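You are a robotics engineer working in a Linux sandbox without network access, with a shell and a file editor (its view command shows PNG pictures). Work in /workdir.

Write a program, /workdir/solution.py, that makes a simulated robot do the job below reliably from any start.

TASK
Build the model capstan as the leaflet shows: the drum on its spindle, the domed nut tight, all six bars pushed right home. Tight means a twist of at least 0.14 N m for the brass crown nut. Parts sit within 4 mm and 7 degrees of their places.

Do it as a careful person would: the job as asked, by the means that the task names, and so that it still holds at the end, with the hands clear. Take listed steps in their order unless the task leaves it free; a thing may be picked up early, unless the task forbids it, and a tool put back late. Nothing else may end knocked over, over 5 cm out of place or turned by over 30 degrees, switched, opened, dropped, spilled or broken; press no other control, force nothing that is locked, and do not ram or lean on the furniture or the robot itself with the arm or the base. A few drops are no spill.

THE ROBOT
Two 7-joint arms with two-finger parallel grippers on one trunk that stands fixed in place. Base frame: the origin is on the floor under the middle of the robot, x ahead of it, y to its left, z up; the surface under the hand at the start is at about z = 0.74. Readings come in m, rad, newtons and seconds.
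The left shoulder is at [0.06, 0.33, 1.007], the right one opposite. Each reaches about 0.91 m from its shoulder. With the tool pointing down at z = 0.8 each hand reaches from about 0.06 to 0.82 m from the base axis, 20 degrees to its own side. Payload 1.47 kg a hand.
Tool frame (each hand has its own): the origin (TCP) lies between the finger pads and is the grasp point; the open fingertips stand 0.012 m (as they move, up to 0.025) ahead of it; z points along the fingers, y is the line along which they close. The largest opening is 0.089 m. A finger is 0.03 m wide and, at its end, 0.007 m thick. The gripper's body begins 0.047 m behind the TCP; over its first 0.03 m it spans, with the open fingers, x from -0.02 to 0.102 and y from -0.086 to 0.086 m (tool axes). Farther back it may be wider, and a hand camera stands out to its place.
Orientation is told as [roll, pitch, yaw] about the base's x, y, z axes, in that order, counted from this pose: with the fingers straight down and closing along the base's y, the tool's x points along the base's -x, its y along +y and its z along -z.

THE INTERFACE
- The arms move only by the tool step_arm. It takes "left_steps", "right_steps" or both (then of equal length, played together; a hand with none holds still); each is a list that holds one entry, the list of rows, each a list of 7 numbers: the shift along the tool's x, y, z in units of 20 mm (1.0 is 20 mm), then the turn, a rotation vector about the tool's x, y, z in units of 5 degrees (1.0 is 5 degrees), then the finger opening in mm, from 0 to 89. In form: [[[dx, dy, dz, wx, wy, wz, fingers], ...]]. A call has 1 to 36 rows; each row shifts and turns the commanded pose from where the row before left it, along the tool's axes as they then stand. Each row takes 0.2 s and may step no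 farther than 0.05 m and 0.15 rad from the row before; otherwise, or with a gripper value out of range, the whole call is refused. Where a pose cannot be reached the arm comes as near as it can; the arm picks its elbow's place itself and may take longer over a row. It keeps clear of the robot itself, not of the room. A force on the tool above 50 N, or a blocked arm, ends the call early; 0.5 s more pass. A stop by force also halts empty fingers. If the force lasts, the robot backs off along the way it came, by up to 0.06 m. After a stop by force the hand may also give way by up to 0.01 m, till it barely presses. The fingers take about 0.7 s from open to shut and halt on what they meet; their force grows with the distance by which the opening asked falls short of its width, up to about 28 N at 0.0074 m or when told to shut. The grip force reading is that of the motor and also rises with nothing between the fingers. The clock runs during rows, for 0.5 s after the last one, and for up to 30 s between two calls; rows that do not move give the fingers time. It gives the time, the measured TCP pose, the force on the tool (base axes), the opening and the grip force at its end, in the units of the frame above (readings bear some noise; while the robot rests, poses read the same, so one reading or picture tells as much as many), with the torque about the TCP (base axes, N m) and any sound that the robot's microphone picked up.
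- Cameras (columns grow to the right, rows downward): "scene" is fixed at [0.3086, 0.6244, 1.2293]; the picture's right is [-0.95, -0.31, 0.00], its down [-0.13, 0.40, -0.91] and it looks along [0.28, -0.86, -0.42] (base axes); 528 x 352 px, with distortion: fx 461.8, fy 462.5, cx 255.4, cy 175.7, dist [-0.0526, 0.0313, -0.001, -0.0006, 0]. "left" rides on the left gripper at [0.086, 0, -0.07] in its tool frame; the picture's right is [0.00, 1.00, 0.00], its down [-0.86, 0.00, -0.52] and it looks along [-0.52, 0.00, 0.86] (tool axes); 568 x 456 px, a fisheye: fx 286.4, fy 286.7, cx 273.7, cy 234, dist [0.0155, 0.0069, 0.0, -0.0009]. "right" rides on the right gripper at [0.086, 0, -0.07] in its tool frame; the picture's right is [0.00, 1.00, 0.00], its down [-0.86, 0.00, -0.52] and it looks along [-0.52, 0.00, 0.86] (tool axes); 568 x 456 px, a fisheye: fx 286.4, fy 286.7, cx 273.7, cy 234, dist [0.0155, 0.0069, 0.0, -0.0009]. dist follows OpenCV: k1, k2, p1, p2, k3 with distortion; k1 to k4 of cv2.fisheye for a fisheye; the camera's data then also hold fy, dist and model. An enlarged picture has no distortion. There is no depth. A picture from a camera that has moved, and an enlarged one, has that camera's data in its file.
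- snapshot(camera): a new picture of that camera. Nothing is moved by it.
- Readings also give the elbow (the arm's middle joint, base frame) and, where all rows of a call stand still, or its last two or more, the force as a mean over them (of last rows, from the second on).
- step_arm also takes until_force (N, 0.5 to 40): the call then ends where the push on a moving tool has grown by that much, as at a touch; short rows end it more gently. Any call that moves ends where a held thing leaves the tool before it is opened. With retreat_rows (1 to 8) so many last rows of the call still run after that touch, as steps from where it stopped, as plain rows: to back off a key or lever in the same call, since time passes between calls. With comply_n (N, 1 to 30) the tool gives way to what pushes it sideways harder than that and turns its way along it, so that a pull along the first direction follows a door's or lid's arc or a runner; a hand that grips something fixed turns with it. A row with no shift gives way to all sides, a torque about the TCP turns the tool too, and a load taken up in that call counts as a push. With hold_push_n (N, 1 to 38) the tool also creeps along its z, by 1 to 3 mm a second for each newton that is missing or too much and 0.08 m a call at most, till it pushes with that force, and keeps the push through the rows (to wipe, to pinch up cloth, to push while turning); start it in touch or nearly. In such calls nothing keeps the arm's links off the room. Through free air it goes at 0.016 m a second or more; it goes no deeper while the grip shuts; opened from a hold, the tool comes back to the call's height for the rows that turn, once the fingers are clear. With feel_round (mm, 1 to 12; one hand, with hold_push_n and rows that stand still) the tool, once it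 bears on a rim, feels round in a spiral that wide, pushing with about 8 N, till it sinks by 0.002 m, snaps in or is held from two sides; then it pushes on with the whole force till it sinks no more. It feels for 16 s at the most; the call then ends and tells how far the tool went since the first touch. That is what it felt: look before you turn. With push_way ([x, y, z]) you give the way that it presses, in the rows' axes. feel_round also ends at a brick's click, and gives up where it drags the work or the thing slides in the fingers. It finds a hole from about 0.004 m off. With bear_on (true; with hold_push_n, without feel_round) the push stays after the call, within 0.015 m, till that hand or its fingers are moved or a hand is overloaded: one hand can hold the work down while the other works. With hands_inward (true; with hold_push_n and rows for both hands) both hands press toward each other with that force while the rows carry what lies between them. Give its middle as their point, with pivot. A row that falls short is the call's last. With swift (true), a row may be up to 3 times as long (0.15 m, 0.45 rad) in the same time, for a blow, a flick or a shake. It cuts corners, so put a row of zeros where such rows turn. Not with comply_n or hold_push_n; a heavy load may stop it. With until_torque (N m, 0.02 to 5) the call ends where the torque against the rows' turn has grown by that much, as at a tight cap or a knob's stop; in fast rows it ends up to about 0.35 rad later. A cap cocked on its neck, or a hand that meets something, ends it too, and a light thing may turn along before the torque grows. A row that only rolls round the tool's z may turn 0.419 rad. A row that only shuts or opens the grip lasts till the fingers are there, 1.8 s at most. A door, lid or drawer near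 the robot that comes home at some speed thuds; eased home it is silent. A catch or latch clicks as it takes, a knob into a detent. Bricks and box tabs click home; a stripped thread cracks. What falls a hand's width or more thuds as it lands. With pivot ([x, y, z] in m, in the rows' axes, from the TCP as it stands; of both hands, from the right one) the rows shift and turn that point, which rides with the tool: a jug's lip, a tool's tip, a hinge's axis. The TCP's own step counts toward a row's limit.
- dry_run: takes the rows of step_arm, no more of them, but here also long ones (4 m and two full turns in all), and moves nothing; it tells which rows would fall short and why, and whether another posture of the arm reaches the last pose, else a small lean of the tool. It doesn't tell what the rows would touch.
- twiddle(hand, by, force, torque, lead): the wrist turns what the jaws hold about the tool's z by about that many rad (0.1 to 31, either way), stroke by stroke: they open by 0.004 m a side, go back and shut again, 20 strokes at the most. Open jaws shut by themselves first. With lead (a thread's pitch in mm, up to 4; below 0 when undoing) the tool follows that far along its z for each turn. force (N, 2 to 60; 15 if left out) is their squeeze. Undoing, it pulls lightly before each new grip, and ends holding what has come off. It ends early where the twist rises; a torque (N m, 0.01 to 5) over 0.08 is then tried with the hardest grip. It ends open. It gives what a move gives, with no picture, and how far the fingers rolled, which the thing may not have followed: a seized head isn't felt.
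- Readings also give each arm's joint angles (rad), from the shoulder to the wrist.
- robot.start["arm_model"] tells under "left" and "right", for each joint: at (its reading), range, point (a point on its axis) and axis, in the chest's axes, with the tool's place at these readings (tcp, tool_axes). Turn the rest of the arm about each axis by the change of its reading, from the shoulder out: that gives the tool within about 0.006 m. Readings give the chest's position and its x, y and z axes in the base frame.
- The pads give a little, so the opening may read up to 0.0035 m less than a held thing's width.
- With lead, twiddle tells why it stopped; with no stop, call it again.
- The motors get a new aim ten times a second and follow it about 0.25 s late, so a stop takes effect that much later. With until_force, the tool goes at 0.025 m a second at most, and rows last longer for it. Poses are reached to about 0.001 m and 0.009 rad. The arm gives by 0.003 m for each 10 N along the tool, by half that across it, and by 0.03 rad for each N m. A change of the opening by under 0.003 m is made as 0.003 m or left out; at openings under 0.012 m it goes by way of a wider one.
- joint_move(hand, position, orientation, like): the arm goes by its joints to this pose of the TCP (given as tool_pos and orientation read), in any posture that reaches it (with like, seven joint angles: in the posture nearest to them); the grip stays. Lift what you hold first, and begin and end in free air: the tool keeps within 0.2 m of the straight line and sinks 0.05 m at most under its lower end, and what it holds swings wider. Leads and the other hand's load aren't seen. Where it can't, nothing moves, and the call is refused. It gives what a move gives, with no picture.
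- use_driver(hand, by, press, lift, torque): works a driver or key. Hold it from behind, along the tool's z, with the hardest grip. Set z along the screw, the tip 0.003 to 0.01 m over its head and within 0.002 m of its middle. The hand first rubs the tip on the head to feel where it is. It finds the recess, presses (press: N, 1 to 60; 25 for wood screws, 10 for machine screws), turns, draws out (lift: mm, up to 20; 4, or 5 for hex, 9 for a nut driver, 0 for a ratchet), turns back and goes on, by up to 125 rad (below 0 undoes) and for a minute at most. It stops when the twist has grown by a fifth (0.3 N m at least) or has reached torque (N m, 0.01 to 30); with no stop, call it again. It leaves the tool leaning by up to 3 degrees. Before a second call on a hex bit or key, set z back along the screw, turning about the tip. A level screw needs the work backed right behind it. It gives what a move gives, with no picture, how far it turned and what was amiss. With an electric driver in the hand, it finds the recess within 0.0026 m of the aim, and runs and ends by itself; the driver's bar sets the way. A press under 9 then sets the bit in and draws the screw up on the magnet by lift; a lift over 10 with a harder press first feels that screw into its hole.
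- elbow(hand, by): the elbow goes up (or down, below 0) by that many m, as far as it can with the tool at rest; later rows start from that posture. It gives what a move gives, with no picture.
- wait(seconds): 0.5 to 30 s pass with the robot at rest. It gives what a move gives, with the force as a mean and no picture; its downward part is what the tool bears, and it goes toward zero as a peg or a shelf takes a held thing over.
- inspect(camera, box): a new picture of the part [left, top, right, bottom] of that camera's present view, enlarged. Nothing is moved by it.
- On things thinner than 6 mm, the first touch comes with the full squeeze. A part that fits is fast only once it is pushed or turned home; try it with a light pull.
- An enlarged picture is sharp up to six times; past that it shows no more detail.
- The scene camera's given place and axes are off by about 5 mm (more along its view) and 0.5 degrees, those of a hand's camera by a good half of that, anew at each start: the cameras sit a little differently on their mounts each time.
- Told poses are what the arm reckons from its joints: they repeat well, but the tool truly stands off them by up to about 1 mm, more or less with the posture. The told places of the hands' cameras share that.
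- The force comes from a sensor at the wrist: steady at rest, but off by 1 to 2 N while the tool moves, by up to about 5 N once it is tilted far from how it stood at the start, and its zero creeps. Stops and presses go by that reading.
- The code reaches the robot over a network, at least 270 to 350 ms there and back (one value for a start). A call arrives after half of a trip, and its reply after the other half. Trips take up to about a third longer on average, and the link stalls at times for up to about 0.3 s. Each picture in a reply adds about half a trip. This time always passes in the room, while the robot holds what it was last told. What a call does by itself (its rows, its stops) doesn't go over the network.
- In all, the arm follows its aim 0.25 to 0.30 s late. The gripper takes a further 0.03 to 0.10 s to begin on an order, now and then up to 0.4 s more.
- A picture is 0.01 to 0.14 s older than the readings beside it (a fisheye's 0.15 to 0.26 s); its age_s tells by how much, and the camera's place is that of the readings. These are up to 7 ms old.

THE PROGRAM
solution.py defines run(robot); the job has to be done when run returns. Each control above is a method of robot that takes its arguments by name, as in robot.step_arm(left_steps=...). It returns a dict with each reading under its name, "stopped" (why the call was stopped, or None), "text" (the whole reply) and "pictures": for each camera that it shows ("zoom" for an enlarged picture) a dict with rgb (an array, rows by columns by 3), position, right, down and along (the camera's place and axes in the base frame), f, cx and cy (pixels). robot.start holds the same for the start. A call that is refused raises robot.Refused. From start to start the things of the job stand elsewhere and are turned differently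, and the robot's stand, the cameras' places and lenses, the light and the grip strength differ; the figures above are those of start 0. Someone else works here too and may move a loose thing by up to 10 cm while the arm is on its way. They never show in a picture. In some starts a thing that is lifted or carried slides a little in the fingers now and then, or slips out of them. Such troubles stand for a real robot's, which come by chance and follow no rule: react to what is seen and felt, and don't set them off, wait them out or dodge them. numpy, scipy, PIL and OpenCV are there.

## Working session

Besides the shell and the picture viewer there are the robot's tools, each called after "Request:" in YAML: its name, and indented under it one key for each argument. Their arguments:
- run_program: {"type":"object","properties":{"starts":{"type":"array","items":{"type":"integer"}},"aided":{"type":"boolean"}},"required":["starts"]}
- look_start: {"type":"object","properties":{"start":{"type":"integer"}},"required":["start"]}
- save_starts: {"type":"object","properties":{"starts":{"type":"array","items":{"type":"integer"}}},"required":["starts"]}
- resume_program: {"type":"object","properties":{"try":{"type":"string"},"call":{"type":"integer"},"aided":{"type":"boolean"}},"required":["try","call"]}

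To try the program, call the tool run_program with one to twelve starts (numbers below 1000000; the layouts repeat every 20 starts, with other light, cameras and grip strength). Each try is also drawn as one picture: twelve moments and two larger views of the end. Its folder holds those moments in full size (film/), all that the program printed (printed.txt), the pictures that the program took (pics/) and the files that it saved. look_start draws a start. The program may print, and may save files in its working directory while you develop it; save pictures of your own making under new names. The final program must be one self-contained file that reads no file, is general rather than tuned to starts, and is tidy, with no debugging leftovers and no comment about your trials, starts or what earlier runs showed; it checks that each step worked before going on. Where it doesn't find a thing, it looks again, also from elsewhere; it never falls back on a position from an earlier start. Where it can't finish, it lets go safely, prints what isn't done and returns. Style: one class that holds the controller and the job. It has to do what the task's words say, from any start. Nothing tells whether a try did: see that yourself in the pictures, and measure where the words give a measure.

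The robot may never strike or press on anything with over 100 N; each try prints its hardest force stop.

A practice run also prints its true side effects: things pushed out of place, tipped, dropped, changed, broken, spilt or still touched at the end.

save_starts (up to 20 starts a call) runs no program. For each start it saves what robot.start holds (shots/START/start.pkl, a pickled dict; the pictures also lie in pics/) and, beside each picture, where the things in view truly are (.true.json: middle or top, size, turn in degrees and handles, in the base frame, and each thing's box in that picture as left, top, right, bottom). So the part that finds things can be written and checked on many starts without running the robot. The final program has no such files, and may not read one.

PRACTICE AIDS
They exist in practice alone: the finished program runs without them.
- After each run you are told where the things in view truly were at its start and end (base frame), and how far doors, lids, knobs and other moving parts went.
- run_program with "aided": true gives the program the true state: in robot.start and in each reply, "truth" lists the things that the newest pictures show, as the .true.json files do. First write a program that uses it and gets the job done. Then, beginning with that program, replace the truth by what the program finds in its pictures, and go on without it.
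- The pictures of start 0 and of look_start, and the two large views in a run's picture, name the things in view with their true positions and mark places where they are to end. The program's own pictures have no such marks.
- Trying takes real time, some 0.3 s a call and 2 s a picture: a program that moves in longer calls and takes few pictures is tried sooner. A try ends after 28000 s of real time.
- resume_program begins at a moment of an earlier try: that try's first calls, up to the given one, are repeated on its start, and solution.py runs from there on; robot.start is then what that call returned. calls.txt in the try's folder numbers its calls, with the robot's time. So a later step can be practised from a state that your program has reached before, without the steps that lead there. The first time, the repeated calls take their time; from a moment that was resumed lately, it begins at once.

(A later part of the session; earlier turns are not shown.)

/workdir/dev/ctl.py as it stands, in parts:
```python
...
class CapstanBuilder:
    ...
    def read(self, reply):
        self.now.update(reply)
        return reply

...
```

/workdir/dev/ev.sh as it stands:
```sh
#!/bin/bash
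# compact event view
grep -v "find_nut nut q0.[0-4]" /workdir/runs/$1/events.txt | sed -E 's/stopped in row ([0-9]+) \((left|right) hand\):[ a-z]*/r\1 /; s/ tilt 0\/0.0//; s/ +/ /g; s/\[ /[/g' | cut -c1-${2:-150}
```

Request:
run_program:
  starts: [1,3,4,5,6,8,10,11,12,15,17,19]
  aided: true

```text
start 1: the program ran to its end; ended at 680 s after 263 calls; force stops 0; side effects: none; picture: runs/019_start1/film.png
truly, at the start (base frame, m): planked capstan base middle [0.679, -0.045, 0.798], turned -93.0 degrees; capstan drum middle [0.663, 0.158, 0.778], turned 46.0 degrees; capstan bar middle [0.493, -0.256, 0.757], turned -87.0 degrees; capstan bar middle [0.535, -0.255, 0.757], turned -92.0 degrees; capstan bar middle [0.577, -0.255, 0.757], turned -88.0 degrees; capstan bar middle [0.619, -0.254, 0.757], turned -86.0 degrees; capstan bar middle [0.661, -0.253, 0.757], turned -91.0 degrees; capstan bar middle [0.703, -0.253, 0.757], turned -89.0 degrees; brass crown nut middle [0.487, -0.093, 0.748], turned 43.0 degrees; orange funnel middle [0.558, 0.31, 0.761], turned -90.0 degrees; bar rest middle [0.598, -0.254, 0.746], turned -89.0 degrees; brass thumb nut middle [0.623, 0.31, 0.748], turned 90.0 degrees; safety goggles middle [0.2, -0.65, 0.987], turned -180.0 degrees; towing winch middle [0.491, 0.385, 0.753], turned -96.0 degrees; ballast bar middle [0.553, 0.385, 0.748], turned -93.0 degrees; brass thumb nut middle [0.685, 0.31, 0.748], turned 90.0 degrees
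truly, at the end (base frame, m): planked capstan base middle [0.678, -0.045, 0.798], turned -94.0 degrees; capstan drum middle [0.678, -0.045, 0.807], turned 87.0 degrees; capstan bar middle [0.684, 0.021, 0.83], turned 85.0 degrees; capstan bar middle [0.739, -0.017, 0.83], turned 25.0 degrees; capstan bar middle [0.734, -0.083, 0.83], turned -35.0 degrees; capstan bar middle [0.622, -0.009, 0.83], turned 147.0 degrees; capstan bar middle [0.619, -0.075, 0.83], turned -153.0 degrees; capstan bar middle [0.674, -0.111, 0.83], turned -93.0 degrees; brass crown nut middle [0.678, -0.045, 0.854], turned 38.0 degrees; bar rest middle [0.598, -0.254, 0.746], turned -89.0 degrees; towing winch middle [0.491, 0.385, 0.753], turned -96.0 degrees; orange funnel middle [0.558, 0.31, 0.761], turned -90.0 degrees; ballast bar middle [0.553, 0.385, 0.748], turned -93.0 degrees; ballast bar middle [0.603, 0.385, 0.748], turned -87.0 degrees; green tugboat deck middle [0.461, 0.612, 0.754], turned -90.0 degrees; brass thumb nut middle [0.623, 0.31, 0.748], turned 90.0 degrees
the capstan is built

start 3: the program ran to its end; ended at 835 s after 323 calls; force stops 0; side effects: none; picture: runs/019_start3/film.png
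truly, at the start (base frame, m): planked capstan base middle [0.547, -0.031, 0.798], turned -23.0 degrees; capstan drum middle [0.468, 0.185, 0.778], turned 47.0 degrees; capstan bar middle [0.402, -0.211, 0.757], turned -108.0 degrees; capstan bar middle [0.442, -0.225, 0.757], turned -113.0 degrees; capstan bar middle [0.481, -0.24, 0.757], turned -109.0 degrees; capstan bar middle [0.521, -0.254, 0.757], turned -107.0 degrees; capstan bar middle [0.56, -0.269, 0.757], turned -112.0 degrees; capstan bar middle [0.599, -0.283, 0.757], turned -110.0 degrees; brass crown nut middle [0.385, -0.082, 0.748], turned 138.0 degrees; bar rest middle [0.501, -0.247, 0.746], turned -110.0 degrees; safety goggles middle [0.15, -0.65, 0.987], turned 180.0 degrees; orange funnel middle [0.508, 0.31, 0.761], turned -90.0 degrees; capstan leaflet middle [0.808, -0.051, 0.873], turned -93.0 degrees; brass thumb nut middle [0.573, 0.31, 0.748], turned 90.0 degrees; brass thumb nut middle [0.635, 0.31, 0.748], turned 90.0 degrees; towing winch middle [0.441, 0.385, 0.753], turned -96.0 degrees
truly, at the end (base frame, m): planked capstan base middle [0.547, -0.03, 0.798], turned -23.0 degrees; capstan drum middle [0.547, -0.03, 0.807], turned 51.0 degrees; capstan bar middle [0.521, 0.032, 0.83], turned 114.0 degrees; capstan bar middle [0.613, -0.041, 0.83], turned -10.0 degrees; capstan bar middle [0.589, 0.021, 0.83], turned 51.0 degrees; capstan bar middle [0.57, -0.092, 0.83], turned -70.0 degrees; capstan bar middle [0.481, -0.021, 0.83], turned 173.0 degrees; capstan bar middle [0.506, -0.082, 0.83], turned -128.0 degrees; brass crown nut middle [0.547, -0.03, 0.854], turned 133.0 degrees; bar rest middle [0.501, -0.247, 0.746], turned -110.0 degrees; orange funnel middle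 [0.508, 0.31, 0.761], turned -90.0 degrees; brass thumb nut middle [0.573, 0.31, 0.748], turned 90.0 degrees; blue rudder servo middle [0.608, 0.385, 0.754], turned -80.0 degrees; brass thumb nut middle [0.635, 0.31, 0.748], turned 90.0 degrees; capstan leaflet middle [0.808, -0.051, 0.873], turned -93.0 degrees
the capstan is built

start 4: the program ran to its end; ended at 704 s after 266 calls; force stops 0; side effects: none; picture: runs/019_start4/film.png
truly, at the start (base frame, m): planked capstan base middle [0.645, -0.122, 0.798], turned 80.0 degrees; capstan drum middle [0.661, 0.088, 0.778], turned -113.0 degrees; capstan bar middle [0.453, -0.395, 0.757], turned -62.0 degrees; capstan bar middle [0.491, -0.377, 0.757], turned -67.0 degrees; capstan bar middle [0.529, -0.359, 0.757], turned -63.0 degrees; capstan bar middle [0.567, -0.341, 0.757], turned -61.0 degrees; capstan bar middle [0.604, -0.322, 0.757], turned -66.0 degrees; capstan bar middle [0.642, -0.304, 0.757], turned -64.0 degrees; brass crown nut middle [0.435, -0.154, 0.748], turned 35.0 degrees; bar rest middle [0.548, -0.35, 0.746], turned -64.0 degrees; safety goggles middle [0.2, -0.75, 0.987], turned -180.0 degrees; orange funnel middle [0.558, 0.21, 0.761], turned -90.0 degrees
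truly, at the end (base frame, m): planked capstan base middle [0.646, -0.122, 0.798], turned 80.0 degrees; capstan drum middle [0.646, -0.122, 0.807], turned -37.0 degrees; capstan bar middle [0.585, -0.147, 0.83], turned -157.0 degrees; capstan bar middle [0.654, -0.056, 0.83], turned 83.0 degrees; capstan bar middle [0.699, -0.162, 0.83], turned -37.0 degrees; capstan bar middle [0.708, -0.096, 0.83], turned 22.0 degrees; capstan bar middle [0.593, -0.082, 0.83], turned 143.0 degrees; capstan bar middle [0.636, -0.187, 0.83], turned -100.0 degrees; brass crown nut middle [0.646, -0.122, 0.854], turned 30.0 degrees; bar rest middle [0.548, -0.35, 0.746], turned -64.0 degrees; towing winch middle [0.491, 0.285, 0.753], turned -96.0 degrees; green tugboat deck middle [0.461, 0.512, 0.754], turned -90.0 degrees; ballast bar middle [0.553, 0.285, 0.748], turned -93.0 degrees; orange funnel middle [0.558, 0.21, 0.761], turned -90.0 degrees; ballast bar middle [0.603, 0.285, 0.748], turned -87.0 degrees; open tugboat hull middle [0.618, 0.512, 0.788], turned -90.0 degrees
the capstan is built

start 5: the program ran to its end; ended at 746 s after 282 calls; force stops 0; side effects: none; picture: runs/019_start5/film.png
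truly, at the start (base frame, m): planked capstan base middle [0.456, 0.025, 0.798], turned 92.0 degrees; capstan drum middle [0.444, 0.178, 0.778], turned -67.0 degrees; capstan bar middle [0.388, -0.189, 0.757], turned -87.0 degrees; capstan bar middle [0.43, -0.188, 0.757], turned -92.0 degrees; capstan bar middle [0.472, -0.187, 0.757], turned -88.0 degrees; capstan bar middle [0.514, -0.186, 0.757], turned -86.0 degrees; capstan bar middle [0.556, -0.185, 0.757], turned -91.0 degrees; capstan bar middle [0.598, -0.184, 0.757], turned -89.0 degrees; brass crown nut middle [0.295, -0.192, 0.748], turned 12.0 degrees; orange funnel middle [0.458, 0.31, 0.761], turned -90.0 degrees; brass thumb nut middle [0.523, 0.31, 0.748], turned 90.0 degrees; bar rest middle [0.493, -0.186, 0.746], turned -89.0 degrees; capstan leaflet middle [0.786, 0.058, 0.873], turned -91.0 degrees; brass thumb nut middle [0.585, 0.31, 0.748], turned 90.0 degrees; ballast bar middle [0.453, 0.385, 0.748], turned -93.0 degrees; ballast bar middle [0.503, 0.385, 0.748], turned -87.0 degrees
truly, at the end (base frame, m): planked capstan base middle [0.457, 0.028, 0.798], turned 92.0 degrees; capstan drum middle [0.457, 0.028, 0.807], turned -88.0 degrees; capstan bar middle [0.514, 0.063, 0.83], turned 33.0 degrees; capstan bar middle [0.517, -0.002, 0.83], turned -26.0 degrees; capstan bar middle [0.4, 0.06, 0.83], turned 151.0 degrees; capstan bar middle [0.455, 0.094, 0.83], turned 93.0 degrees; capstan bar middle [0.401, -0.008, 0.83], turned -147.0 degrees; capstan bar middle [0.459, -0.038, 0.83], turned -89.0 degrees; brass crown nut middle [0.457, 0.028, 0.854], turned 30.0 degrees; towing winch middle [0.391, 0.385, 0.753], turned -96.0 degrees; orange funnel middle [0.458, 0.31,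 0.761], turned -90.0 degrees; ballast bar middle [0.453, 0.385, 0.748], turned -93.0 degrees; bar rest middle [0.493, -0.186, 0.746], turned -89.0 degrees; ballast bar middle [0.503, 0.385, 0.748], turned -87.0 degrees; brass thumb nut middle [0.523, 0.31, 0.748], turned 90.0 degrees; blue rudder servo middle [0.558, 0.385, 0.754], turned -80.0 degrees
the capstan is built

start 6: the program ran to its end; ended at 698 s after 271 calls; force stops 0; side effects: none; picture: runs/019_start6/film.png
truly, at the start (base frame, m): planked capstan base middle [0.631, -0.075, 0.798], turned -63.0 degrees; capstan drum middle [0.577, 0.109, 0.778], turned -55.0 degrees; capstan bar middle [0.442, -0.271, 0.757], turned -112.0 degrees; capstan bar middle [0.48, -0.288, 0.757], turned -117.0 degrees; capstan bar middle [0.518, -0.305, 0.757], turned -113.0 degrees; capstan bar middle [0.557, -0.323, 0.757], turned -111.0 degrees; capstan bar middle [0.595, -0.34, 0.757], turned -116.0 degrees; capstan bar middle [0.633, -0.357, 0.757], turned -114.0 degrees; brass crown nut middle [0.445, -0.098, 0.748], turned -147.0 degrees; safety goggles middle [0.2, -0.7, 0.987], turned -180.0 degrees; bar rest middle [0.538, -0.314, 0.746], turned -114.0 degrees; orange funnel middle [0.558, 0.26, 0.761], turned -90.0 degrees; brass thumb nut middle [0.623, 0.26, 0.748], turned 90.0 degrees; towing winch middle [0.491, 0.335, 0.753], turned -96.0 degrees; brass thumb nut middle [0.685, 0.26, 0.748], turned 90.0 degrees; ballast bar middle [0.553, 0.335, 0.748], turned -93.0 degrees
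truly, at the end (base frame, m): planked capstan base middle [0.631, -0.075, 0.798], turned -63.0 degrees; capstan drum middle [0.631, -0.074, 0.807], turned 57.0 degrees; capstan bar middle [0.602, -0.014, 0.83], turned 115.0 degrees; capstan bar middle [0.669, -0.02, 0.83], turned 54.0 degrees; capstan bar middle [0.698, -0.078, 0.83], turned -3.0 degrees; capstan bar middle [0.661, -0.134, 0.83], turned -63.0 degrees; capstan bar middle [0.564, -0.072, 0.83], turned 178.0 degrees; capstan bar middle [0.596, -0.13, 0.83], turned -122.0 degrees; brass crown nut middle [0.631, -0.075, 0.854], turned -153.0 degrees; bar rest middle [0.538, -0.314, 0.746], turned -114.0 degrees; towing winch middle [0.491, 0.335, 0.753], turned -96.0 degrees; orange funnel middle [0.558, 0.26, 0.761], turned -90.0 degrees; green tugboat deck middle [0.461, 0.562, 0.754], turned -90.0 degrees; ballast bar middle [0.603, 0.335, 0.748], turned -87.0 degrees; brass thumb nut middle [0.623, 0.26, 0.748], turned 90.0 degrees; blue rudder servo middle [0.658, 0.335, 0.754], turned -80.0 degrees
hand clear: the left hand did not get where it was sent
the capstan is built

start 8: the program ran to its end; ended at 746 s after 300 calls; force stops 0; side effects: none; picture: runs/019_start8/film.png
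truly, at the start (base frame, m): planked capstan base middle [0.601, -0.019, 0.798], turned -78.0 degrees; capstan drum middle [0.618, 0.153, 0.778], turned -61.0 degrees; capstan bar middle [0.5, -0.245, 0.757], turned -83.0 degrees; capstan bar middle [0.542, -0.242, 0.757], turned -88.0 degrees; capstan bar middle [0.584, -0.238, 0.757], turned -84.0 degrees; capstan bar middle [0.626, -0.235, 0.757], turned -82.0 degrees; capstan bar middle [0.668, -0.232, 0.757], turned -87.0 degrees; capstan bar middle [0.71, -0.228, 0.757], turned -85.0 degrees; brass crown nut middle [0.423, -0.132, 0.748], turned -28.0 degrees; safety goggles middle [0.15, -0.65, 0.987], turned -180.0 degrees; orange funnel middle [0.508, 0.31, 0.761], turned -90.0 degrees; bar rest middle [0.605, -0.237, 0.746], turned -85.0 degrees; brass thumb nut middle [0.573, 0.31, 0.748], turned 90.0 degrees; towing winch middle [0.441, 0.385, 0.753], turned -96.0 degrees
truly, at the end (base frame, m): planked capstan base middle [0.604, -0.018, 0.798], turned -78.0 degrees; capstan drum middle [0.604, -0.018, 0.807], turned -17.0 degrees; capstan bar middle [0.667, -0.038, 0.83], turned -18.0 degrees; capstan bar middle [0.616, -0.083, 0.83], turned -80.0 degrees; capstan bar middle [0.654, 0.026, 0.83], turned 40.0 degrees; capstan bar middle [0.59, 0.048, 0.83], turned 101.0 degrees; capstan bar middle [0.54, 0.001, 0.83], turned 164.0 degrees; capstan bar middle [0.555, -0.063, 0.83], turned -138.0 degrees; brass crown nut middle [0.604, -0.018, 0.854], turned -19.0 degrees; towing winch middle [0.441, 0.385, 0.753], turned -96.0 degrees; bar rest middle [0.605, -0.237, 0.746], turned -85.0 degrees; orange funnel middle [0.508, 0.31, 0.761], turned -90.0 degrees; ballast bar middle [0.553, 0.385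, 0.748], turned -87.0 degrees; brass thumb nut middle [0.573, 0.31, 0.748], turned 90.0 degrees; green tugboat deck middle [0.411, 0.612, 0.754], turned -90.0 degrees; blue rudder servo middle [0.608, 0.385, 0.754], turned -80.0 degrees
the capstan is built

start 10: the program ran to its end; ended at 722 s after 282 calls; force stops 0; side effects: none; picture: runs/019_start10/film.png
truly, at the start (base frame, m): planked capstan base middle [0.451, 0.015, 0.798], turned -176.0 degrees; capstan drum middle [0.535, 0.161, 0.778], turned -113.0 degrees; capstan bar middle [0.335, -0.212, 0.757], turned -99.0 degrees; capstan bar middle [0.376, -0.22, 0.757], turned -104.0 degrees; capstan bar middle [0.417, -0.228, 0.757], turned -100.0 degrees; capstan bar middle [0.458, -0.236, 0.757], turned -98.0 degrees; capstan bar middle [0.5, -0.245, 0.757], turned -103.0 degrees; capstan bar middle [0.541, -0.253, 0.757], turned -101.0 degrees; brass crown nut middle [0.301, -0.11, 0.748], turned -40.0 degrees; bar rest middle [0.438, -0.232, 0.746], turned -101.0 degrees; orange funnel middle [0.458, 0.31, 0.761], turned -90.0 degrees; capstan leaflet middle [0.754, 0.035, 0.873], turned -88.0 degrees
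truly, at the end (base frame, m): planked capstan base middle [0.449, 0.014, 0.798], turned -175.0 degrees; capstan drum middle [0.449, 0.015, 0.807], turned -55.0 degrees; capstan bar middle [0.515, 0.021, 0.83], turned 6.0 degrees; capstan bar middle [0.478, 0.075, 0.83], turned 64.0 degrees; capstan bar middle [0.413, 0.071, 0.83], turned 122.0 degrees; capstan bar middle [0.487, -0.039, 0.83], turned -55.0 degrees; capstan bar middle [0.383, 0.01, 0.83], turned -176.0 degrees; capstan bar middle [0.423, -0.046, 0.83], turned -112.0 degrees; brass crown nut middle [0.449, 0.014, 0.854], turned -66.0 degrees; towing winch middle [0.391, 0.385, 0.753], turned -96.0 degrees; orange funnel middle [0.458, 0.31, 0.761], turned -90.0 degrees; bar rest middle [0.438, -0.232, 0.746], turned -101.0 degrees; ballast bar middle [0.503, 0.385, 0.748], turned -87.0 degrees; brass thumb nut middle [0.523, 0.31, 0.748], turned 90.0 degrees; blue rudder servo middle [0.558, 0.385, 0.754], turned -80.0 degrees; green tugboat deck middle [0.361, 0.612, 0.754], turned -90.0 degrees
the capstan is built

start 11: the program ran to its end; ended at 789 s after 320 calls; force stops 0; side effects: none; picture: runs/019_start11/film.png
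truly, at the start (base frame, m): planked capstan base middle [0.546, -0.113, 0.798], turned 63.0 degrees; capstan drum middle [0.556, 0.06, 0.778], turned -122.0 degrees; capstan bar middle [0.423, -0.304, 0.757], turned -98.0 degrees; capstan bar middle [0.464, -0.312, 0.757], turned -103.0 degrees; capstan bar middle [0.505, -0.319, 0.757], turned -99.0 degrees; capstan bar middle [0.547, -0.327, 0.757], turned -97.0 degrees; capstan bar middle [0.588, -0.334, 0.757], turned -102.0 degrees; capstan bar middle [0.629, -0.342, 0.757], turned -100.0 degrees; brass crown nut middle [0.372, -0.211, 0.748], turned 89.0 degrees; safety goggles middle [0.15, -0.75, 0.987], turned 180.0 degrees; bar rest middle [0.526, -0.323, 0.746], turned -100.0 degrees; orange funnel middle [0.508, 0.21, 0.761], turned -90.0 degrees
truly, at the end (base frame, m): planked capstan base middle [0.547, -0.112, 0.798], turned 63.0 degrees; capstan drum middle [0.547, -0.111, 0.807], turned -57.0 degrees; capstan bar middle [0.579, -0.053, 0.83], turned 60.0 degrees; capstan bar middle [0.614, -0.109, 0.83], turned 1.0 degrees; capstan bar middle [0.583, -0.167, 0.83], turned -57.0 degrees; capstan bar middle [0.512, -0.055, 0.83], turned 121.0 degrees; capstan bar middle [0.48, -0.114, 0.83], turned -178.0 degrees; capstan bar middle [0.517, -0.171, 0.83], turned -117.0 degrees; brass crown nut middle [0.547, -0.112, 0.854], turned 105.0 degrees; bar rest middle [0.526, -0.323, 0.746], turned -100.0 degrees; towing winch middle [0.441, 0.285, 0.753], turned -96.0 degrees; green tugboat deck middle [0.411, 0.512, 0.754], turned -90.0 degrees; orange funnel middle [0.508, 0.21, 0.761], turned -90.0 degrees; ballast bar middle [0.553, 0.285, 0.748], turned -87.0 degrees; open tugboat hull middle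 [0.568, 0.511, 0.788], turned -90.0 degrees; blue rudder servo middle [0.608, 0.285, 0.754], turned -80.0 degrees
nut tight: the part is no longer where it was seen
nut tight: the part is no longer where it was seen
the capstan is built

start 12: the program ran to its end; ended at 904 s after 357 calls; force stops 0; side effects: none; picture: runs/019_start12/film.png
truly, at the start (base frame, m): planked capstan base middle [0.596, -0.141, 0.798], turned -3.0 degrees; capstan drum middle [0.657, 0.027, 0.778], turned -128.0 degrees; capstan bar middle [0.451, -0.316, 0.757], turned -107.0 degrees; capstan bar middle [0.49, -0.33, 0.757], turned -112.0 degrees; capstan bar middle [0.53, -0.344, 0.757], turned -108.0 degrees; capstan bar middle [0.57, -0.358, 0.757], turned -106.0 degrees; capstan bar middle [0.609, -0.372, 0.757], turned -111.0 degrees; capstan bar middle [0.649, -0.386, 0.757], turned -109.0 degrees; brass crown nut middle [0.436, -0.085, 0.748], turned -43.0 degrees; orange funnel middle [0.558, 0.21, 0.761], turned -90.0 degrees; brass thumb nut middle [0.623, 0.21, 0.748], turned 90.0 degrees; bar rest middle [0.55, -0.351, 0.746], turned -109.0 degrees; safety goggles middle [0.2, -0.75, 0.987], turned 180.0 degrees; brass thumb nut middle [0.685, 0.21, 0.748], turned 90.0 degrees; towing winch middle [0.491, 0.285, 0.753], turned -96.0 degrees; ballast bar middle [0.553, 0.285, 0.748], turned -93.0 degrees
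truly, at the end (base frame, m): planked capstan base middle [0.595, -0.141, 0.798], turned -3.0 degrees; capstan drum middle [0.595, -0.14, 0.807], turned 178.0 degrees; capstan bar middle [0.625, -0.199, 0.83], turned -63.0 degrees; capstan bar middle [0.559, -0.197, 0.83], turned -122.0 degrees; capstan bar middle [0.632, -0.085, 0.83], turned 55.0 degrees; capstan bar middle [0.565, -0.081, 0.83], turned 116.0 degrees; capstan bar middle [0.661, -0.145, 0.83], turned -5.0 degrees; capstan bar middle [0.529, -0.138, 0.83], turned 178.0 degrees; brass crown nut middle [0.595, -0.141, 0.854], turned -56.0 degrees; bar rest middle [0.55, -0.351, 0.746], turned -109.0 degrees; towing winch middle [0.491, 0.285, 0.753], turned -96.0 degrees; green tugboat deck middle [0.461, 0.512, 0.754], turned -90.0 degrees; ballast bar middle [0.553, 0.285, 0.748], turned -93.0 degrees; orange funnel middle [0.558, 0.21, 0.761], turned -90.0 degrees; ballast bar middle [0.603, 0.285, 0.748], turned -87.0 degrees; open tugboat hull middle [0.618, 0.511, 0.788], turned -90.0 degrees
drum on the spindle: the drum is not where it was seen
the capstan is built

start 15: the program ran to its end; ended at 726 s after 274 calls; force stops 0; side effects: none; picture: runs/019_start15/film.png
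truly, at the start (base frame, m): planked capstan base middle [0.535, -0.033, 0.798], turned 124.0 degrees; capstan drum middle [0.485, 0.159, 0.778], turned -85.0 degrees; capstan bar middle [0.451, -0.276, 0.757], turned -76.0 degrees; capstan bar middle [0.492, -0.267, 0.757], turned -81.0 degrees; capstan bar middle [0.533, -0.258, 0.757], turned -77.0 degrees; capstan bar middle [0.574, -0.249, 0.757], turned -75.0 degrees; capstan bar middle [0.615, -0.24, 0.757], turned -80.0 degrees; capstan bar middle [0.656, -0.232, 0.757], turned -78.0 degrees; brass crown nut middle [0.349, -0.048, 0.748], turned -160.0 degrees; bar rest middle [0.554, -0.254, 0.746], turned -78.0 degrees; safety goggles middle [0.15, -0.65, 0.987], turned -180.0 degrees; orange funnel middle [0.508, 0.31, 0.761], turned -90.0 degrees
truly, at the end (base frame, m): planked capstan base middle [0.532, -0.033, 0.798], turned 124.0 degrees; capstan drum middle [0.532, -0.032, 0.807], turned 3.0 degrees; capstan bar middle [0.598, -0.029, 0.83], turned 3.0 degrees; capstan bar middle [0.466, -0.036, 0.83], turned -177.0 degrees; capstan bar middle [0.497, 0.025, 0.83], turned 120.0 degrees; capstan bar middle [0.568, -0.087, 0.83], turned -57.0 degrees; capstan bar middle [0.564, 0.027, 0.83], turned 61.0 degrees; capstan bar middle [0.504, -0.093, 0.83], turned -114.0 degrees; brass crown nut middle [0.532, -0.033, 0.854], turned -146.0 degrees; bar rest middle [0.554, -0.254, 0.746], turned -78.0 degrees; towing winch middle [0.441, 0.385, 0.753], turned -96.0 degrees; orange funnel middle [0.508, 0.31, 0.761], turned -90.0 degrees; ballast bar middle [0.553, 0.385, 0.748], turned -87.0 degrees; brass thumb nut middle [0.573, 0.31, 0.748], turned 90.0 degrees; green tugboat deck middle [0.411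, 0.612, 0.754], turned -90.0 degrees; blue rudder servo middle [0.608, 0.385, 0.754], turned -80.0 degrees
nut tight: the part is no longer where it was seen
the capstan is built

start 17: the program ran to its end; ended at 824 s after 304 calls; force stops 0; side effects: none; picture: runs/019_start17/film.png
truly, at the start (base frame, m): planked capstan base middle [0.66, -0.107, 0.798], turned -87.0 degrees; capstan drum middle [0.509, 0.051, 0.778], turned -103.0 degrees; capstan bar middle [0.51, -0.407, 0.757], turned -64.0 degrees; capstan bar middle [0.549, -0.39, 0.757], turned -69.0 degrees; capstan bar middle [0.587, -0.373, 0.757], turned -65.0 degrees; capstan bar middle [0.626, -0.356, 0.757], turned -63.0 degrees; capstan bar middle [0.664, -0.339, 0.757], turned -68.0 degrees; capstan bar middle [0.703, -0.322, 0.757], turned -66.0 degrees; brass crown nut middle [0.44, -0.096, 0.748], turned 112.0 degrees; safety goggles middle [0.25, -0.75, 0.987], turned 180.0 degrees; bar rest middle [0.607, -0.365, 0.746], turned -66.0 degrees
truly, at the end (base frame, m): planked capstan base middle [0.66, -0.106, 0.798], turned -88.0 degrees; capstan drum middle [0.66, -0.105, 0.807], turned -29.0 degrees; capstan bar middle [0.717, -0.071, 0.83], turned 31.0 degrees; capstan bar middle [0.659, -0.039, 0.83], turned 91.0 degrees; capstan bar middle [0.719, -0.136, 0.83], turned -27.0 degrees; capstan bar middle [0.602, -0.074, 0.83], turned 152.0 degrees; capstan bar middle [0.603, -0.14, 0.83], turned -148.0 degrees; capstan bar middle [0.662, -0.172, 0.83], turned -88.0 degrees; brass crown nut middle [0.66, -0.106, 0.854], turned 100.0 degrees; bar rest middle [0.607, -0.365, 0.746], turned -66.0 degrees; towing winch middle [0.541, 0.285, 0.753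], turned -96.0 degrees; green tugboat deck middle [0.511, 0.512, 0.754], turned -90.0 degrees; ballast bar middle [0.603, 0.285, 0.748], turned -93.0 degrees; orange funnel middle [0.608, 0.21, 0.761], turned -90.0 degrees; ballast bar middle [0.653, 0.285, 0.748], turned -87.0 degrees; open tugboat hull middle [0.668, 0.511, 0.788], turned -90.0 degrees
the capstan is built

start 19: the program ran to its end; ended at 1144 s after 464 calls; force stops 0; side effects: none; picture: runs/019_start19/film.png
truly, at the start (base frame, m): planked capstan base middle [0.74, -0.016, 0.798], turned 106.0 degrees; capstan drum middle [0.573, 0.15, 0.778], turned -87.0 degrees; capstan bar middle [0.574, -0.287, 0.757], turned -69.0 degrees; capstan bar middle [0.614, -0.273, 0.757], turned -74.0 degrees; capstan bar middle [0.654, -0.259, 0.757], turned -70.0 degrees; capstan bar middle [0.693, -0.245, 0.757], turned -68.0 degrees; capstan bar middle [0.733, -0.232, 0.757], turned -73.0 degrees; capstan bar middle [0.772, -0.218, 0.757], turned -71.0 degrees; brass crown nut middle [0.449, 0.03, 0.748], turned -154.0 degrees; safety goggles middle [0.25, -0.65, 0.987], turned -180.0 degrees
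truly, at the end (base frame, m): planked capstan base middle [0.7, -0.035, 0.798], turned 105.0 degrees; capstan drum middle [0.701, -0.035, 0.807], turned 44.0 degrees; capstan bar middle [0.749, 0.011, 0.83], turned 43.0 degrees; capstan bar middle [0.637, -0.015, 0.83], turned 162.0 degrees; capstan bar middle [0.765, -0.053, 0.83], turned -15.0 degrees; capstan bar middle [0.654, -0.082, 0.83], turned -135.0 degrees; capstan bar middle [0.716, -0.1, 0.83], turned -77.0 degrees; capstan bar middle [0.686, 0.03, 0.83], turned 103.0 degrees; brass crown nut middle [0.7, -0.035, 0.854], turned -172.0 degrees; bar rest middle [0.673, -0.252, 0.746], turned -71.0 degrees; towing winch middle [0.541, 0.385, 0.753], turned -96.0 degrees; orange funnel middle [0.608, 0.31, 0.761], turned -90.0 degrees; ballast bar middle [0.603, 0.385, 0.748], turned -93.0 degrees; green tugboat deck middle [0.511, 0.612, 0.754], turned -90.0 degrees; ballast bar middle [0.653, 0.385, 0.748], turned -87.0 degrees; brass thumb nut middle [0.673, 0.31, 0.748], turned 90.0 degrees
drum on the spindle: the drum is not where it was seen
six bars home: the next bar is not in sight
the capstan is built
```

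```bash
cd /workdir; cat > dev/stats.py <<'E'
import sys,glob,re,collections,numpy as np
Q=collections.defaultdict(list); ER=collections.defaultdict(list); sh=[]
for f in sorted(sum([glob.glob('/workdir/runs/%s_*/events.txt'%r) for r in sys.argv[1:]],[])):
    L=open(f).read().split('\n'); name=f.split('/')[-2]; tries=[]; n=0
    for i,l in enumerate(L):
        m=re.match(r'\s*\S+ #\d+ (\w+) (\w+) q(\S+) \[.*?\](?: err \[(.*?)\])?',l)
        if m:
            e=np.array(m[4].split(),float) if m[4] else np.zeros(3)
            good=np.abs(e).max()<12
            Q[m[1],m[2],good].append((float(m[3]),name[4:].replace('start','')))
            if good and float(m[3])>0.4: ER[m[1],m[2]].append(np.abs(e).max())
            if m[1]=='find_nut' and 'shine' in L[i+1]: Q['shine','',good].append((float(L[i+1].split()[-1]),name[9:]))
        if 'socket q' in l: n+=1
        if 'BARS' in l and n: tries.append(n); n=0
    bars=[l for l in L if 'BARS' in l]
    print(name,'tries',tries,'surveys',len(bars),'feel',sum('lower_on' in l for l in L),'rmax',max(re.findall(r', (6\d\.\d)\)',bars[-1]) or [0]) if bars else '',[l.split('PROBLEM')[1].split('[')[0].strip()[:40]+'@'+l.split()[0] for l in L if 'PROBLEM' in l])
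for k in sorted(Q):
    v=sorted(Q[k]); print(k,len(v),'low' if k[2] else 'high',(v[:3] if k[2] else v[::-1][:3]),'med %.2f'%v[len(v)//2][0],'maxerr %.1f'%max(ER[k[:2]]) if k[2] and ER[k[:2]] else '')
E
python dev/stats.py 018 019
```

```text
018_start0 tries [1, 1, 1, 2, 1, 1] surveys 7 feel 1 rmax 67.5 []
018_start13 tries [1, 1, 1, 1, 2, 2] surveys 7 feel 1 rmax 67.3 ['the part slipped out of the fingers@36.6']
018_start14 tries [1, 3, 3, 1, 3, 3] surveys 7 feel 2 rmax 67.3 []
018_start2 tries [3, 1, 3, 3, 1, 3] surveys 7 feel 2 rmax 67.0 []
018_start7 tries [5, 3, 3, 3, 3, 2] surveys 7 feel 1 rmax 67.1 []
018_start9 tries [1, 1, 1, 3, 1, 3] surveys 7 feel 0 rmax 67.3 []
019_start1 tries [1, 1, 1, 1, 1, 1] surveys 7 feel 0 rmax 67.5 []
019_start10 tries [2, 1, 1, 1, 1, 2] surveys 7 feel 0 rmax 67.5 []
019_start11 tries [2, 2, 2, 2, 1, 1] surveys 7 feel 0 rmax 67.7 ['the part is no longer where it was seen@91.1', 'the part is no longer where it was seen@150.2']
019_start12 tries [1, 1, 1, 1, 2, 2] surveys 11 feel 0 rmax 67.8 ['the drum is not where it was seen@18.1']
019_start15 tries [1, 1, 1, 1, 1, 1] surveys 7 feel 0 rmax 67.7 ['the part is no longer where it was seen@93.3']
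019_start17 tries [1, 1, 2, 2, 2, 1] surveys 7 feel 1 rmax 67.3 []
019_start19 tries [1, 4, 2, 2, 2, 1] surveys 14 feel 1 rmax 67.7 ['the drum is not where it was seen@21.1', 'the next bar is not in sight@1026.8']
019_start3 tries [2, 2, 1, 2, 2, 2] surveys 8 feel 0 rmax 67.8 []
019_start4 tries [1, 1, 1, 1, 1, 1] surveys 7 feel 0 rmax 67.5 []
019_start5 tries [1, 1, 2, 1, 1, 1] surveys 7 feel 1 rmax 67.5 []
019_start6 tries [1, 1, 1, 1, 1, 1] surveys 7 feel 0 rmax 67.3 ['the left hand did not get where it was s@691.5']
019_start8 tries [2, 1, 2, 1, 1, 2] surveys 7 feel 0 rmax 67.2 []
('calibrate', 'capstan', np.True_) 18 low [(0.74, '8'), (0.78, '19'), (0.78, '2')] med 0.86 maxerr 2.0
('calibrate', 'drum', np.False_) 2 high [(0.01, '12'), (0.0, '19')] med 0.01 
('calibrate', 'drum', np.True_) 18 low [(0.64, '12'), (0.67, '2'), (0.68, '13')] med 0.72 maxerr 1.6
('close_up', 'bar', np.True_) 108 low [(0.73, '10'), (0.74, '10'), (0.77, '15')] med 0.89 maxerr 2.9
('close_up', 'drum', np.True_) 19 low [(0.59, '14'), (0.64, '4'), (0.67, '19')] med 0.75 maxerr 1.4
('close_up', 'nut', np.False_) 3 high [(0.01, '11'), (0.0, '15'), (0.0, '11')] med 0.00 
('close_up', 'nut', np.True_) 18 low [(0.76, '10'), (0.81, '0'), (0.81, '4')] med 0.85 maxerr 1.9
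('drum_is_seated', 'capstan', np.True_) 39 low [(0.16, '10'), (0.17, '13'), (0.17, '19')] med 0.20 maxerr 1.8
('find_base', 'capstan', np.True_) 39 low [(0.16, '10'), (0.17, '13'), (0.17, '19')] med 0.20 maxerr 1.8
('find_base', 'disc', np.True_) 21 low [(0.95, '0'), (0.95, '12'), (0.95, '12')] med 0.95 maxerr 7.3
('find_drum', 'drum', np.True_) 21 low [(0.66, '17'), (0.7, '19'), (0.73, '0')] med 0.79 maxerr 7.7
('find_nut', 'nut', np.False_) 6 high [(0.52, '11'), (0.44, '11'), (0.34, '11')] med 0.34 
('find_nut', 'nut', np.True_) 20 low [(0.79, '0'), (0.91, '10'), (0.94, '9')] med 0.99 maxerr 3.9
('nut_height', 'dome', np.False_) 20 high [(0.06, '6'), (0.04, '17'), (0.04, '11')] med 0.01 
('nut_height', 'dome', np.True_) 73 low [(0.29, '11'), (0.31, '4'), (0.46, '11')] med 0.66 maxerr 2.6
('shine', '', np.False_) 1 high [(0.83, '11')] med 0.83 
('shine', '', np.True_) 20 low [(0.92, '1'), (0.94, '2'), (0.97, '17')] med 1.07 
('sight_base', 'capstan', np.True_) 302 low [(0.53, '13'), (0.54, '14'), (0.54, '5')] med 0.80 maxerr 6.2
('sight_base', 'disc', np.True_) 18 low [(0.9, '4'), (0.92, '14'), (0.93, '10')] med 0.94 maxerr 2.0
('sight_base', 'top', np.True_) 138 low [(0.87, '19'), (0.9, '14'), (0.9, '14')] med 0.99 maxerr 2.5
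('sight_held', 'bar', np.True_) 170 low [(0.57, '19'), (0.61, '5'), (0.61, '7')] med 0.79 maxerr 3.2
('sight_held', 'drum', np.True_) 35 low [(0.23, '1'), (0.24, '13'), (0.25, '1')] med 0.54 maxerr 6.4
('sight_held', 'nut', np.True_) 18 low [(0.49, '17'), (0.67, '6'), (0.71, '10')] med 0.73 maxerr 3.1
('survey_bars', 'bar_end', np.False_) 2 high [(0.37, '14'), (0.35, '19')] med 0.37 
('survey_bars', 'bar_end', np.True_) 11 low [(0.55, '19'), (0.61, '14'), (0.61, '19')] med 0.67 maxerr 4.1
```

```bash
cd /workdir; dev/ev.sh 019_start11 | sed -n '17,48p'; echo; dev/ev.sh 019_start19 170 | sed -n '/BARS/,$p' | grep -E "BARS|PROB|pushed|survey|close_up"; echo; dev/ev.sh 019_start12 170 | grep -E "BARS|pushed" | tail -14; dev/ev.sh 019_start6 220| tail -3; dev/ev.sh 019_start3 | grep -E "BARS|pushed" | tail -6
```

```text
 84.6 #21 nut_height dome q0.04 [0.547 -0.114 0.8463] err [-89. -179.2 -106.3] 
 84.6 #23 find_nut nut q0.95 [0.3707 -0.2123 0.7383] err [1.2 1.4 1.7] 
 84.6 shine 1.19
 91.1 #24 close_up nut q0.00 [0.3707 -0.2123 0.74 ] err [-76. -17.7 1.2] 
 91.1 PROBLEM the part is no longer where it was seen ['mount_nut', 'place_nut', 'close_up']
 98.3 #25 sight_base capstan q0.87 [0.5468 -0.114 0.769 ] err [1.1 -0.8 0. ] 
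 98.3 #26 nut_height dome q0.04 [0.5468 -0.114 0.8469] err [-166.5 -203.1 -106.7] 
 98.3 #28 find_nut nut q1.00 [0.3485 -0.2927 0.7365] err [2.5 3.6 3.5] 
 98.3 shine 1.33
 105.6 #29 close_up nut q0.87 [0.3524 -0.2905 0.74 ] err [0.4 -0.5 -0. ] 
 122.5 #30 sight_base capstan q0.74 [0.5468 -0.114 0.769 ] err [1. -0.7 0. ] 
 122.5 #31 sight_held nut q0.71 [0.5463 -0.1142 0.8758] err [1.2 -0.3 -0.8] tilt 0/0.3 
 122.5 held [0.7 -0.1 26.3] slid [0.7 -0.1 -0.9] [-0. -0. -0.]
 130.8 > touch r7 [0.5466, -0.1133, 0.879] [-0.7, 0.3, 0.4]
 136.5 #32 sight_base capstan q0.82 [0.547 -0.114 0.769] err [1.1 -1. 0. ] 
 136.5 #33 nut_height dome q0.29 [0.547 -0.114 0.8516] err [1.1 -0.9 0.4] 
 143.1 #41 find_nut nut q0.52 [0.5492 0.0285 0.7407] err [-141.8 -2.4 111.1] 
 143.1 shine 0.83
 150.2 #42 close_up nut q0.01 [0.548 0.0222 0.74 ] err [-134.8 18.3 110.9] 
 150.2 PROBLEM the part is no longer where it was seen ['mount_nut', 'place_nut', 'close_up']
 156.8 #43 sight_base capstan q0.80 [0.5472 -0.1139 0.7691] err [0.9 -1.1 -0.1] 
 156.8 #44 nut_height dome q0.46 [0.5472 -0.1138 0.8521] err [0.9 -1.2 -0.1] 
 226.6 > mount_nut fingers rolled: 16.406 / strokes: 6 [0.5463, -0.1131, 0.8756] [-0.3, 0.3, -0.2]
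 234.0 #45 sight_base capstan q0.87 [0.5471 -0.1139 0.7691] err [0.9 -0.1 -0.1] 
 234.0 #46 nut_height dome q0.57 [0.5472 -0.1139 0.8498] err [0.9 -0.1 0.2] 
 303.5 > mount_nut fingers rolled: 16.581 / strokes: 6 [0.5464, -0.1123, 0.8746] [-0.3, 0.6, 0.0]
 310.8 #47 sight_base capstan q0.87 [0.5469 -0.1134 0.7691] err [1.4 -0.9 -0.1] 
 310.8 #48 nut_height dome q0.80 [0.5469 -0.1134 0.8474] err [1.5 -0.9 -0.4] 
 357.4 > mount_nut fingers rolled: 4.468 / strokes: 4 / stopped: the twist at the wrist rose to the torque asked for [0.5459, -0.1126, 0.8732] [-0.2, 
 368.8 #49 sight_base capstan q0.87 [0.5464 -0.1135 0.769 ] err [1.5 -0.3 0. ] 
 368.8 #50 nut_height dome q0.73 [0.5462 -0.1135 0.8466] err [1.5 -0.2 -0.6] 
 372.8 #51 sight_base top q0.97 [0.5463 -0.1133 0.7691] err [1.3 0.3 0.3] 

 404.5 BARS [] planks 105
 416.1 #49 close_up bar q0.79 [0.5756 -0.287 0.7574] err [0.5 -1.5 -0.4] tilt 0/0.1 
 456.3 pushed 0.3
 465.4 BARS [(20, 66.9)] planks 105
 478.2 #56 close_up bar q0.88 [0.7735 -0.2173 0.7572] err [-0.2 -1.7 -0.1] tilt 0/0.1 
 572.1 pushed 0.2
 581.2 BARS [(20, 66.7), (-38, 66.5)] planks 105
 592.6 #69 close_up bar q0.84 [0.615 -0.2731 0.7579] err [0.4 -1. -0.9] tilt 0/0.2 
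 648.8 pushed 0.5
 657.9 BARS [(20, 66.7), (-95, 66.9), (-38, 66.2)] planks 105
 670.4 #78 close_up bar q0.85 [0.694 -0.245 0.7577] err [0.4 -1. -0.7] tilt 0/0.2 
 727.8 pushed 0.3
 737.1 BARS [(20, 66.8), (-158, 67.3), (-99, 66.9), (-43, 66.2)] planks 105
 749.7 #87 close_up bar q0.87 [0.7338 -0.2312 0.7581] err [-0.6 -1. -1.1] tilt 0/0.3 
 807.2 pushed 0.7
 816.3 BARS [(20, 67.4), (142, 67.6), (-158, 67.6), (-100, 67.0), (-40, 66.1)] planks 105
 829.0 #96 close_up bar q0.86 [0.6548 -0.2589 0.7578] err [0.1 -0.8 -0.8] tilt 0/0.3 
 876.9 pushed 1.8
 884.5 #100 survey_bars bar_end q0.67 [0.7192 -0.1034 0.8295] err [4. 1.1 1.7] tilt 3/3.0 
 884.5 BARS [(22, 67.5), (80, 71.5), (143, 67.7), (-158, 67.5), (-99, 67.0), (-38, 65.9)] planks 105
 900.8 pushed 0.2
 919.0 pushed 1.1
 926.4 #102 survey_bars bar_end q0.61 [0.719 -0.0976 0.8298] err [-0.7 -1.6 -0. ] tilt 3/3.0 
 926.4 BARS [(24, 67.5), (81, 66.1), (140, 67.9), (-161, 67.9), (-100, 67.2), (-36, 66.0)] planks 105
 942.5 pushed 0.1
 952.2 pushed 0.3
 961.4 #104 survey_bars bar_end q0.63 [0.7132 -0.0994 0.8298] err [-0.5 -0.5 0.1] tilt 3/3.0 
 961.4 BARS [(20, 67.0), (76, 66.1), (135, 68.2), (-164, 68.0), (-101, 67.0), (-41, 67.1)] planks 105
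 977.6 pushed 0.6
 987.3 pushed 0.1
 996.6 #106 survey_bars bar_end q0.55 [0.7135 -0.0991 0.8298] err [-1.9 -0.5 -0.4] tilt 3/3.0 
 996.6 BARS [(20, 66.8), (137, 68.0), (-160, 67.3), (-100, 67.5), (-39, 66.2)] planks 105
1026.8 PROBLEM the next bar is not in sight ['mount_bars', 'insert_bar', 'find']
1034.3 #114 survey_bars bar_end q0.72 [0.7146 -0.1058 0.8295] err [4.1 1.8 1.8] tilt 3/3.0 
1034.3 BARS [(20, 66.7), (76, 72.8), (137, 68.1), (-159, 67.5), (-100, 67.6), (-39, 66.3)] planks 105
1048.0 pushed 1.2
1057.5 pushed 0.7
1066.5 #116 survey_bars bar_end q0.74 [0.718 -0.1039 0.8295] err [3.6 1. 1.6] tilt 3/3.0 
1066.5 BARS [(19, 67.2), (79, 71.2), (143, 67.5), (-158, 67.9), (-98, 66.8), (-39, 66.4)] planks 105
1082.9 pushed 1.7
1092.3 pushed 0.1
1101.6 #118 survey_bars bar_end q0.68 [0.7202 -0.0962 0.8299] err [-1.8 -2.4 -0.4] tilt 3/3.0 
1101.6 BARS [(20, 66.7), (82, 64.9), (141, 68.2), (-158, 67.2), (-100, 66.8), (-41, 66.9)] planks 105
1117.6 pushed 0.4
1127.4 pushed 1.3
1136.4 #120 survey_bars bar_end q0.65 [0.7176 -0.1 0.8297] err [0.7 -1.4 0.5] tilt 3/3.0 
1136.4 BARS [(21, 66.8), (79, 67.7), (140, 67.6), (-162, 67.4), (-102, 67.4), (-43, 66.5)] planks 105

 743.7 pushed 1.7
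 750.8 BARS [(40, 67.5), (98, 67.4), (156, 67.9), (-146, 67.8), (-86, 66.5), (-23, 66.9)] planks 178
 767.0 pushed 0.4
 776.7 pushed 1.0
 786.0 BARS [(20, 66.9), (78, 67.4), (136, 67.8), (-165, 67.7), (-105, 66.5), (-42, 66.6)] planks 178
 802.1 pushed 0.3
 811.9 pushed 0.6
 821.1 BARS [(20, 67.2), (76, 68.1), (135, 68.2), (-164, 67.1), (-101, 66.8), (-40, 66.7)] planks 178
 835.8 pushed 1.0
 845.5 pushed 0.6
 854.7 BARS [(20, 67.1), (79, 68.2), (140, 67.3), (-158, 67.3), (-96, 66.5), (-36, 66.9)] planks 178
 870.7 pushed 1.9
 888.9 pushed 1.6
 896.4 BARS [(39, 67.8), (98, 67.3), (156, 67.4), (-145, 67.0), (-84, 66.4), (-21, 66.6)] planks 178
 688.7 #74 sight_base top q1.00 [0.631 -0.0764 0.769 ] err [2. 1.1 0.6] 
 688.7 BARS [(34, 67.2), (93, 67.0), (153, 67.3), (-150, 66.6), (-89, 66.3), (-26, 67.0)] planks 117
 691.5 PROBLEM the left hand did not get where it was sent ['<lambda>', 'park', 'travel', 'go', 'follow']
 708.7 BARS [(20, 66.8), (144, 67.5), (-156, 67.6), (-97, 66.6), (-40, 66.4)] planks 158
 787.1 pushed 0.9
 794.4 BARS [(7, 66.4), (66, 66.7), (125, 67.6), (-176, 67.9), (-116, 66.8), (-53, 66.1)] planks 158
 807.9 pushed 1.1
 817.8 pushed 2.4
 827.1 BARS [(20, 66.5), (79, 67.3), (138, 67.8), (-162, 67.3), (-99, 66.8), (-39, 66.1)] planks 158
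```

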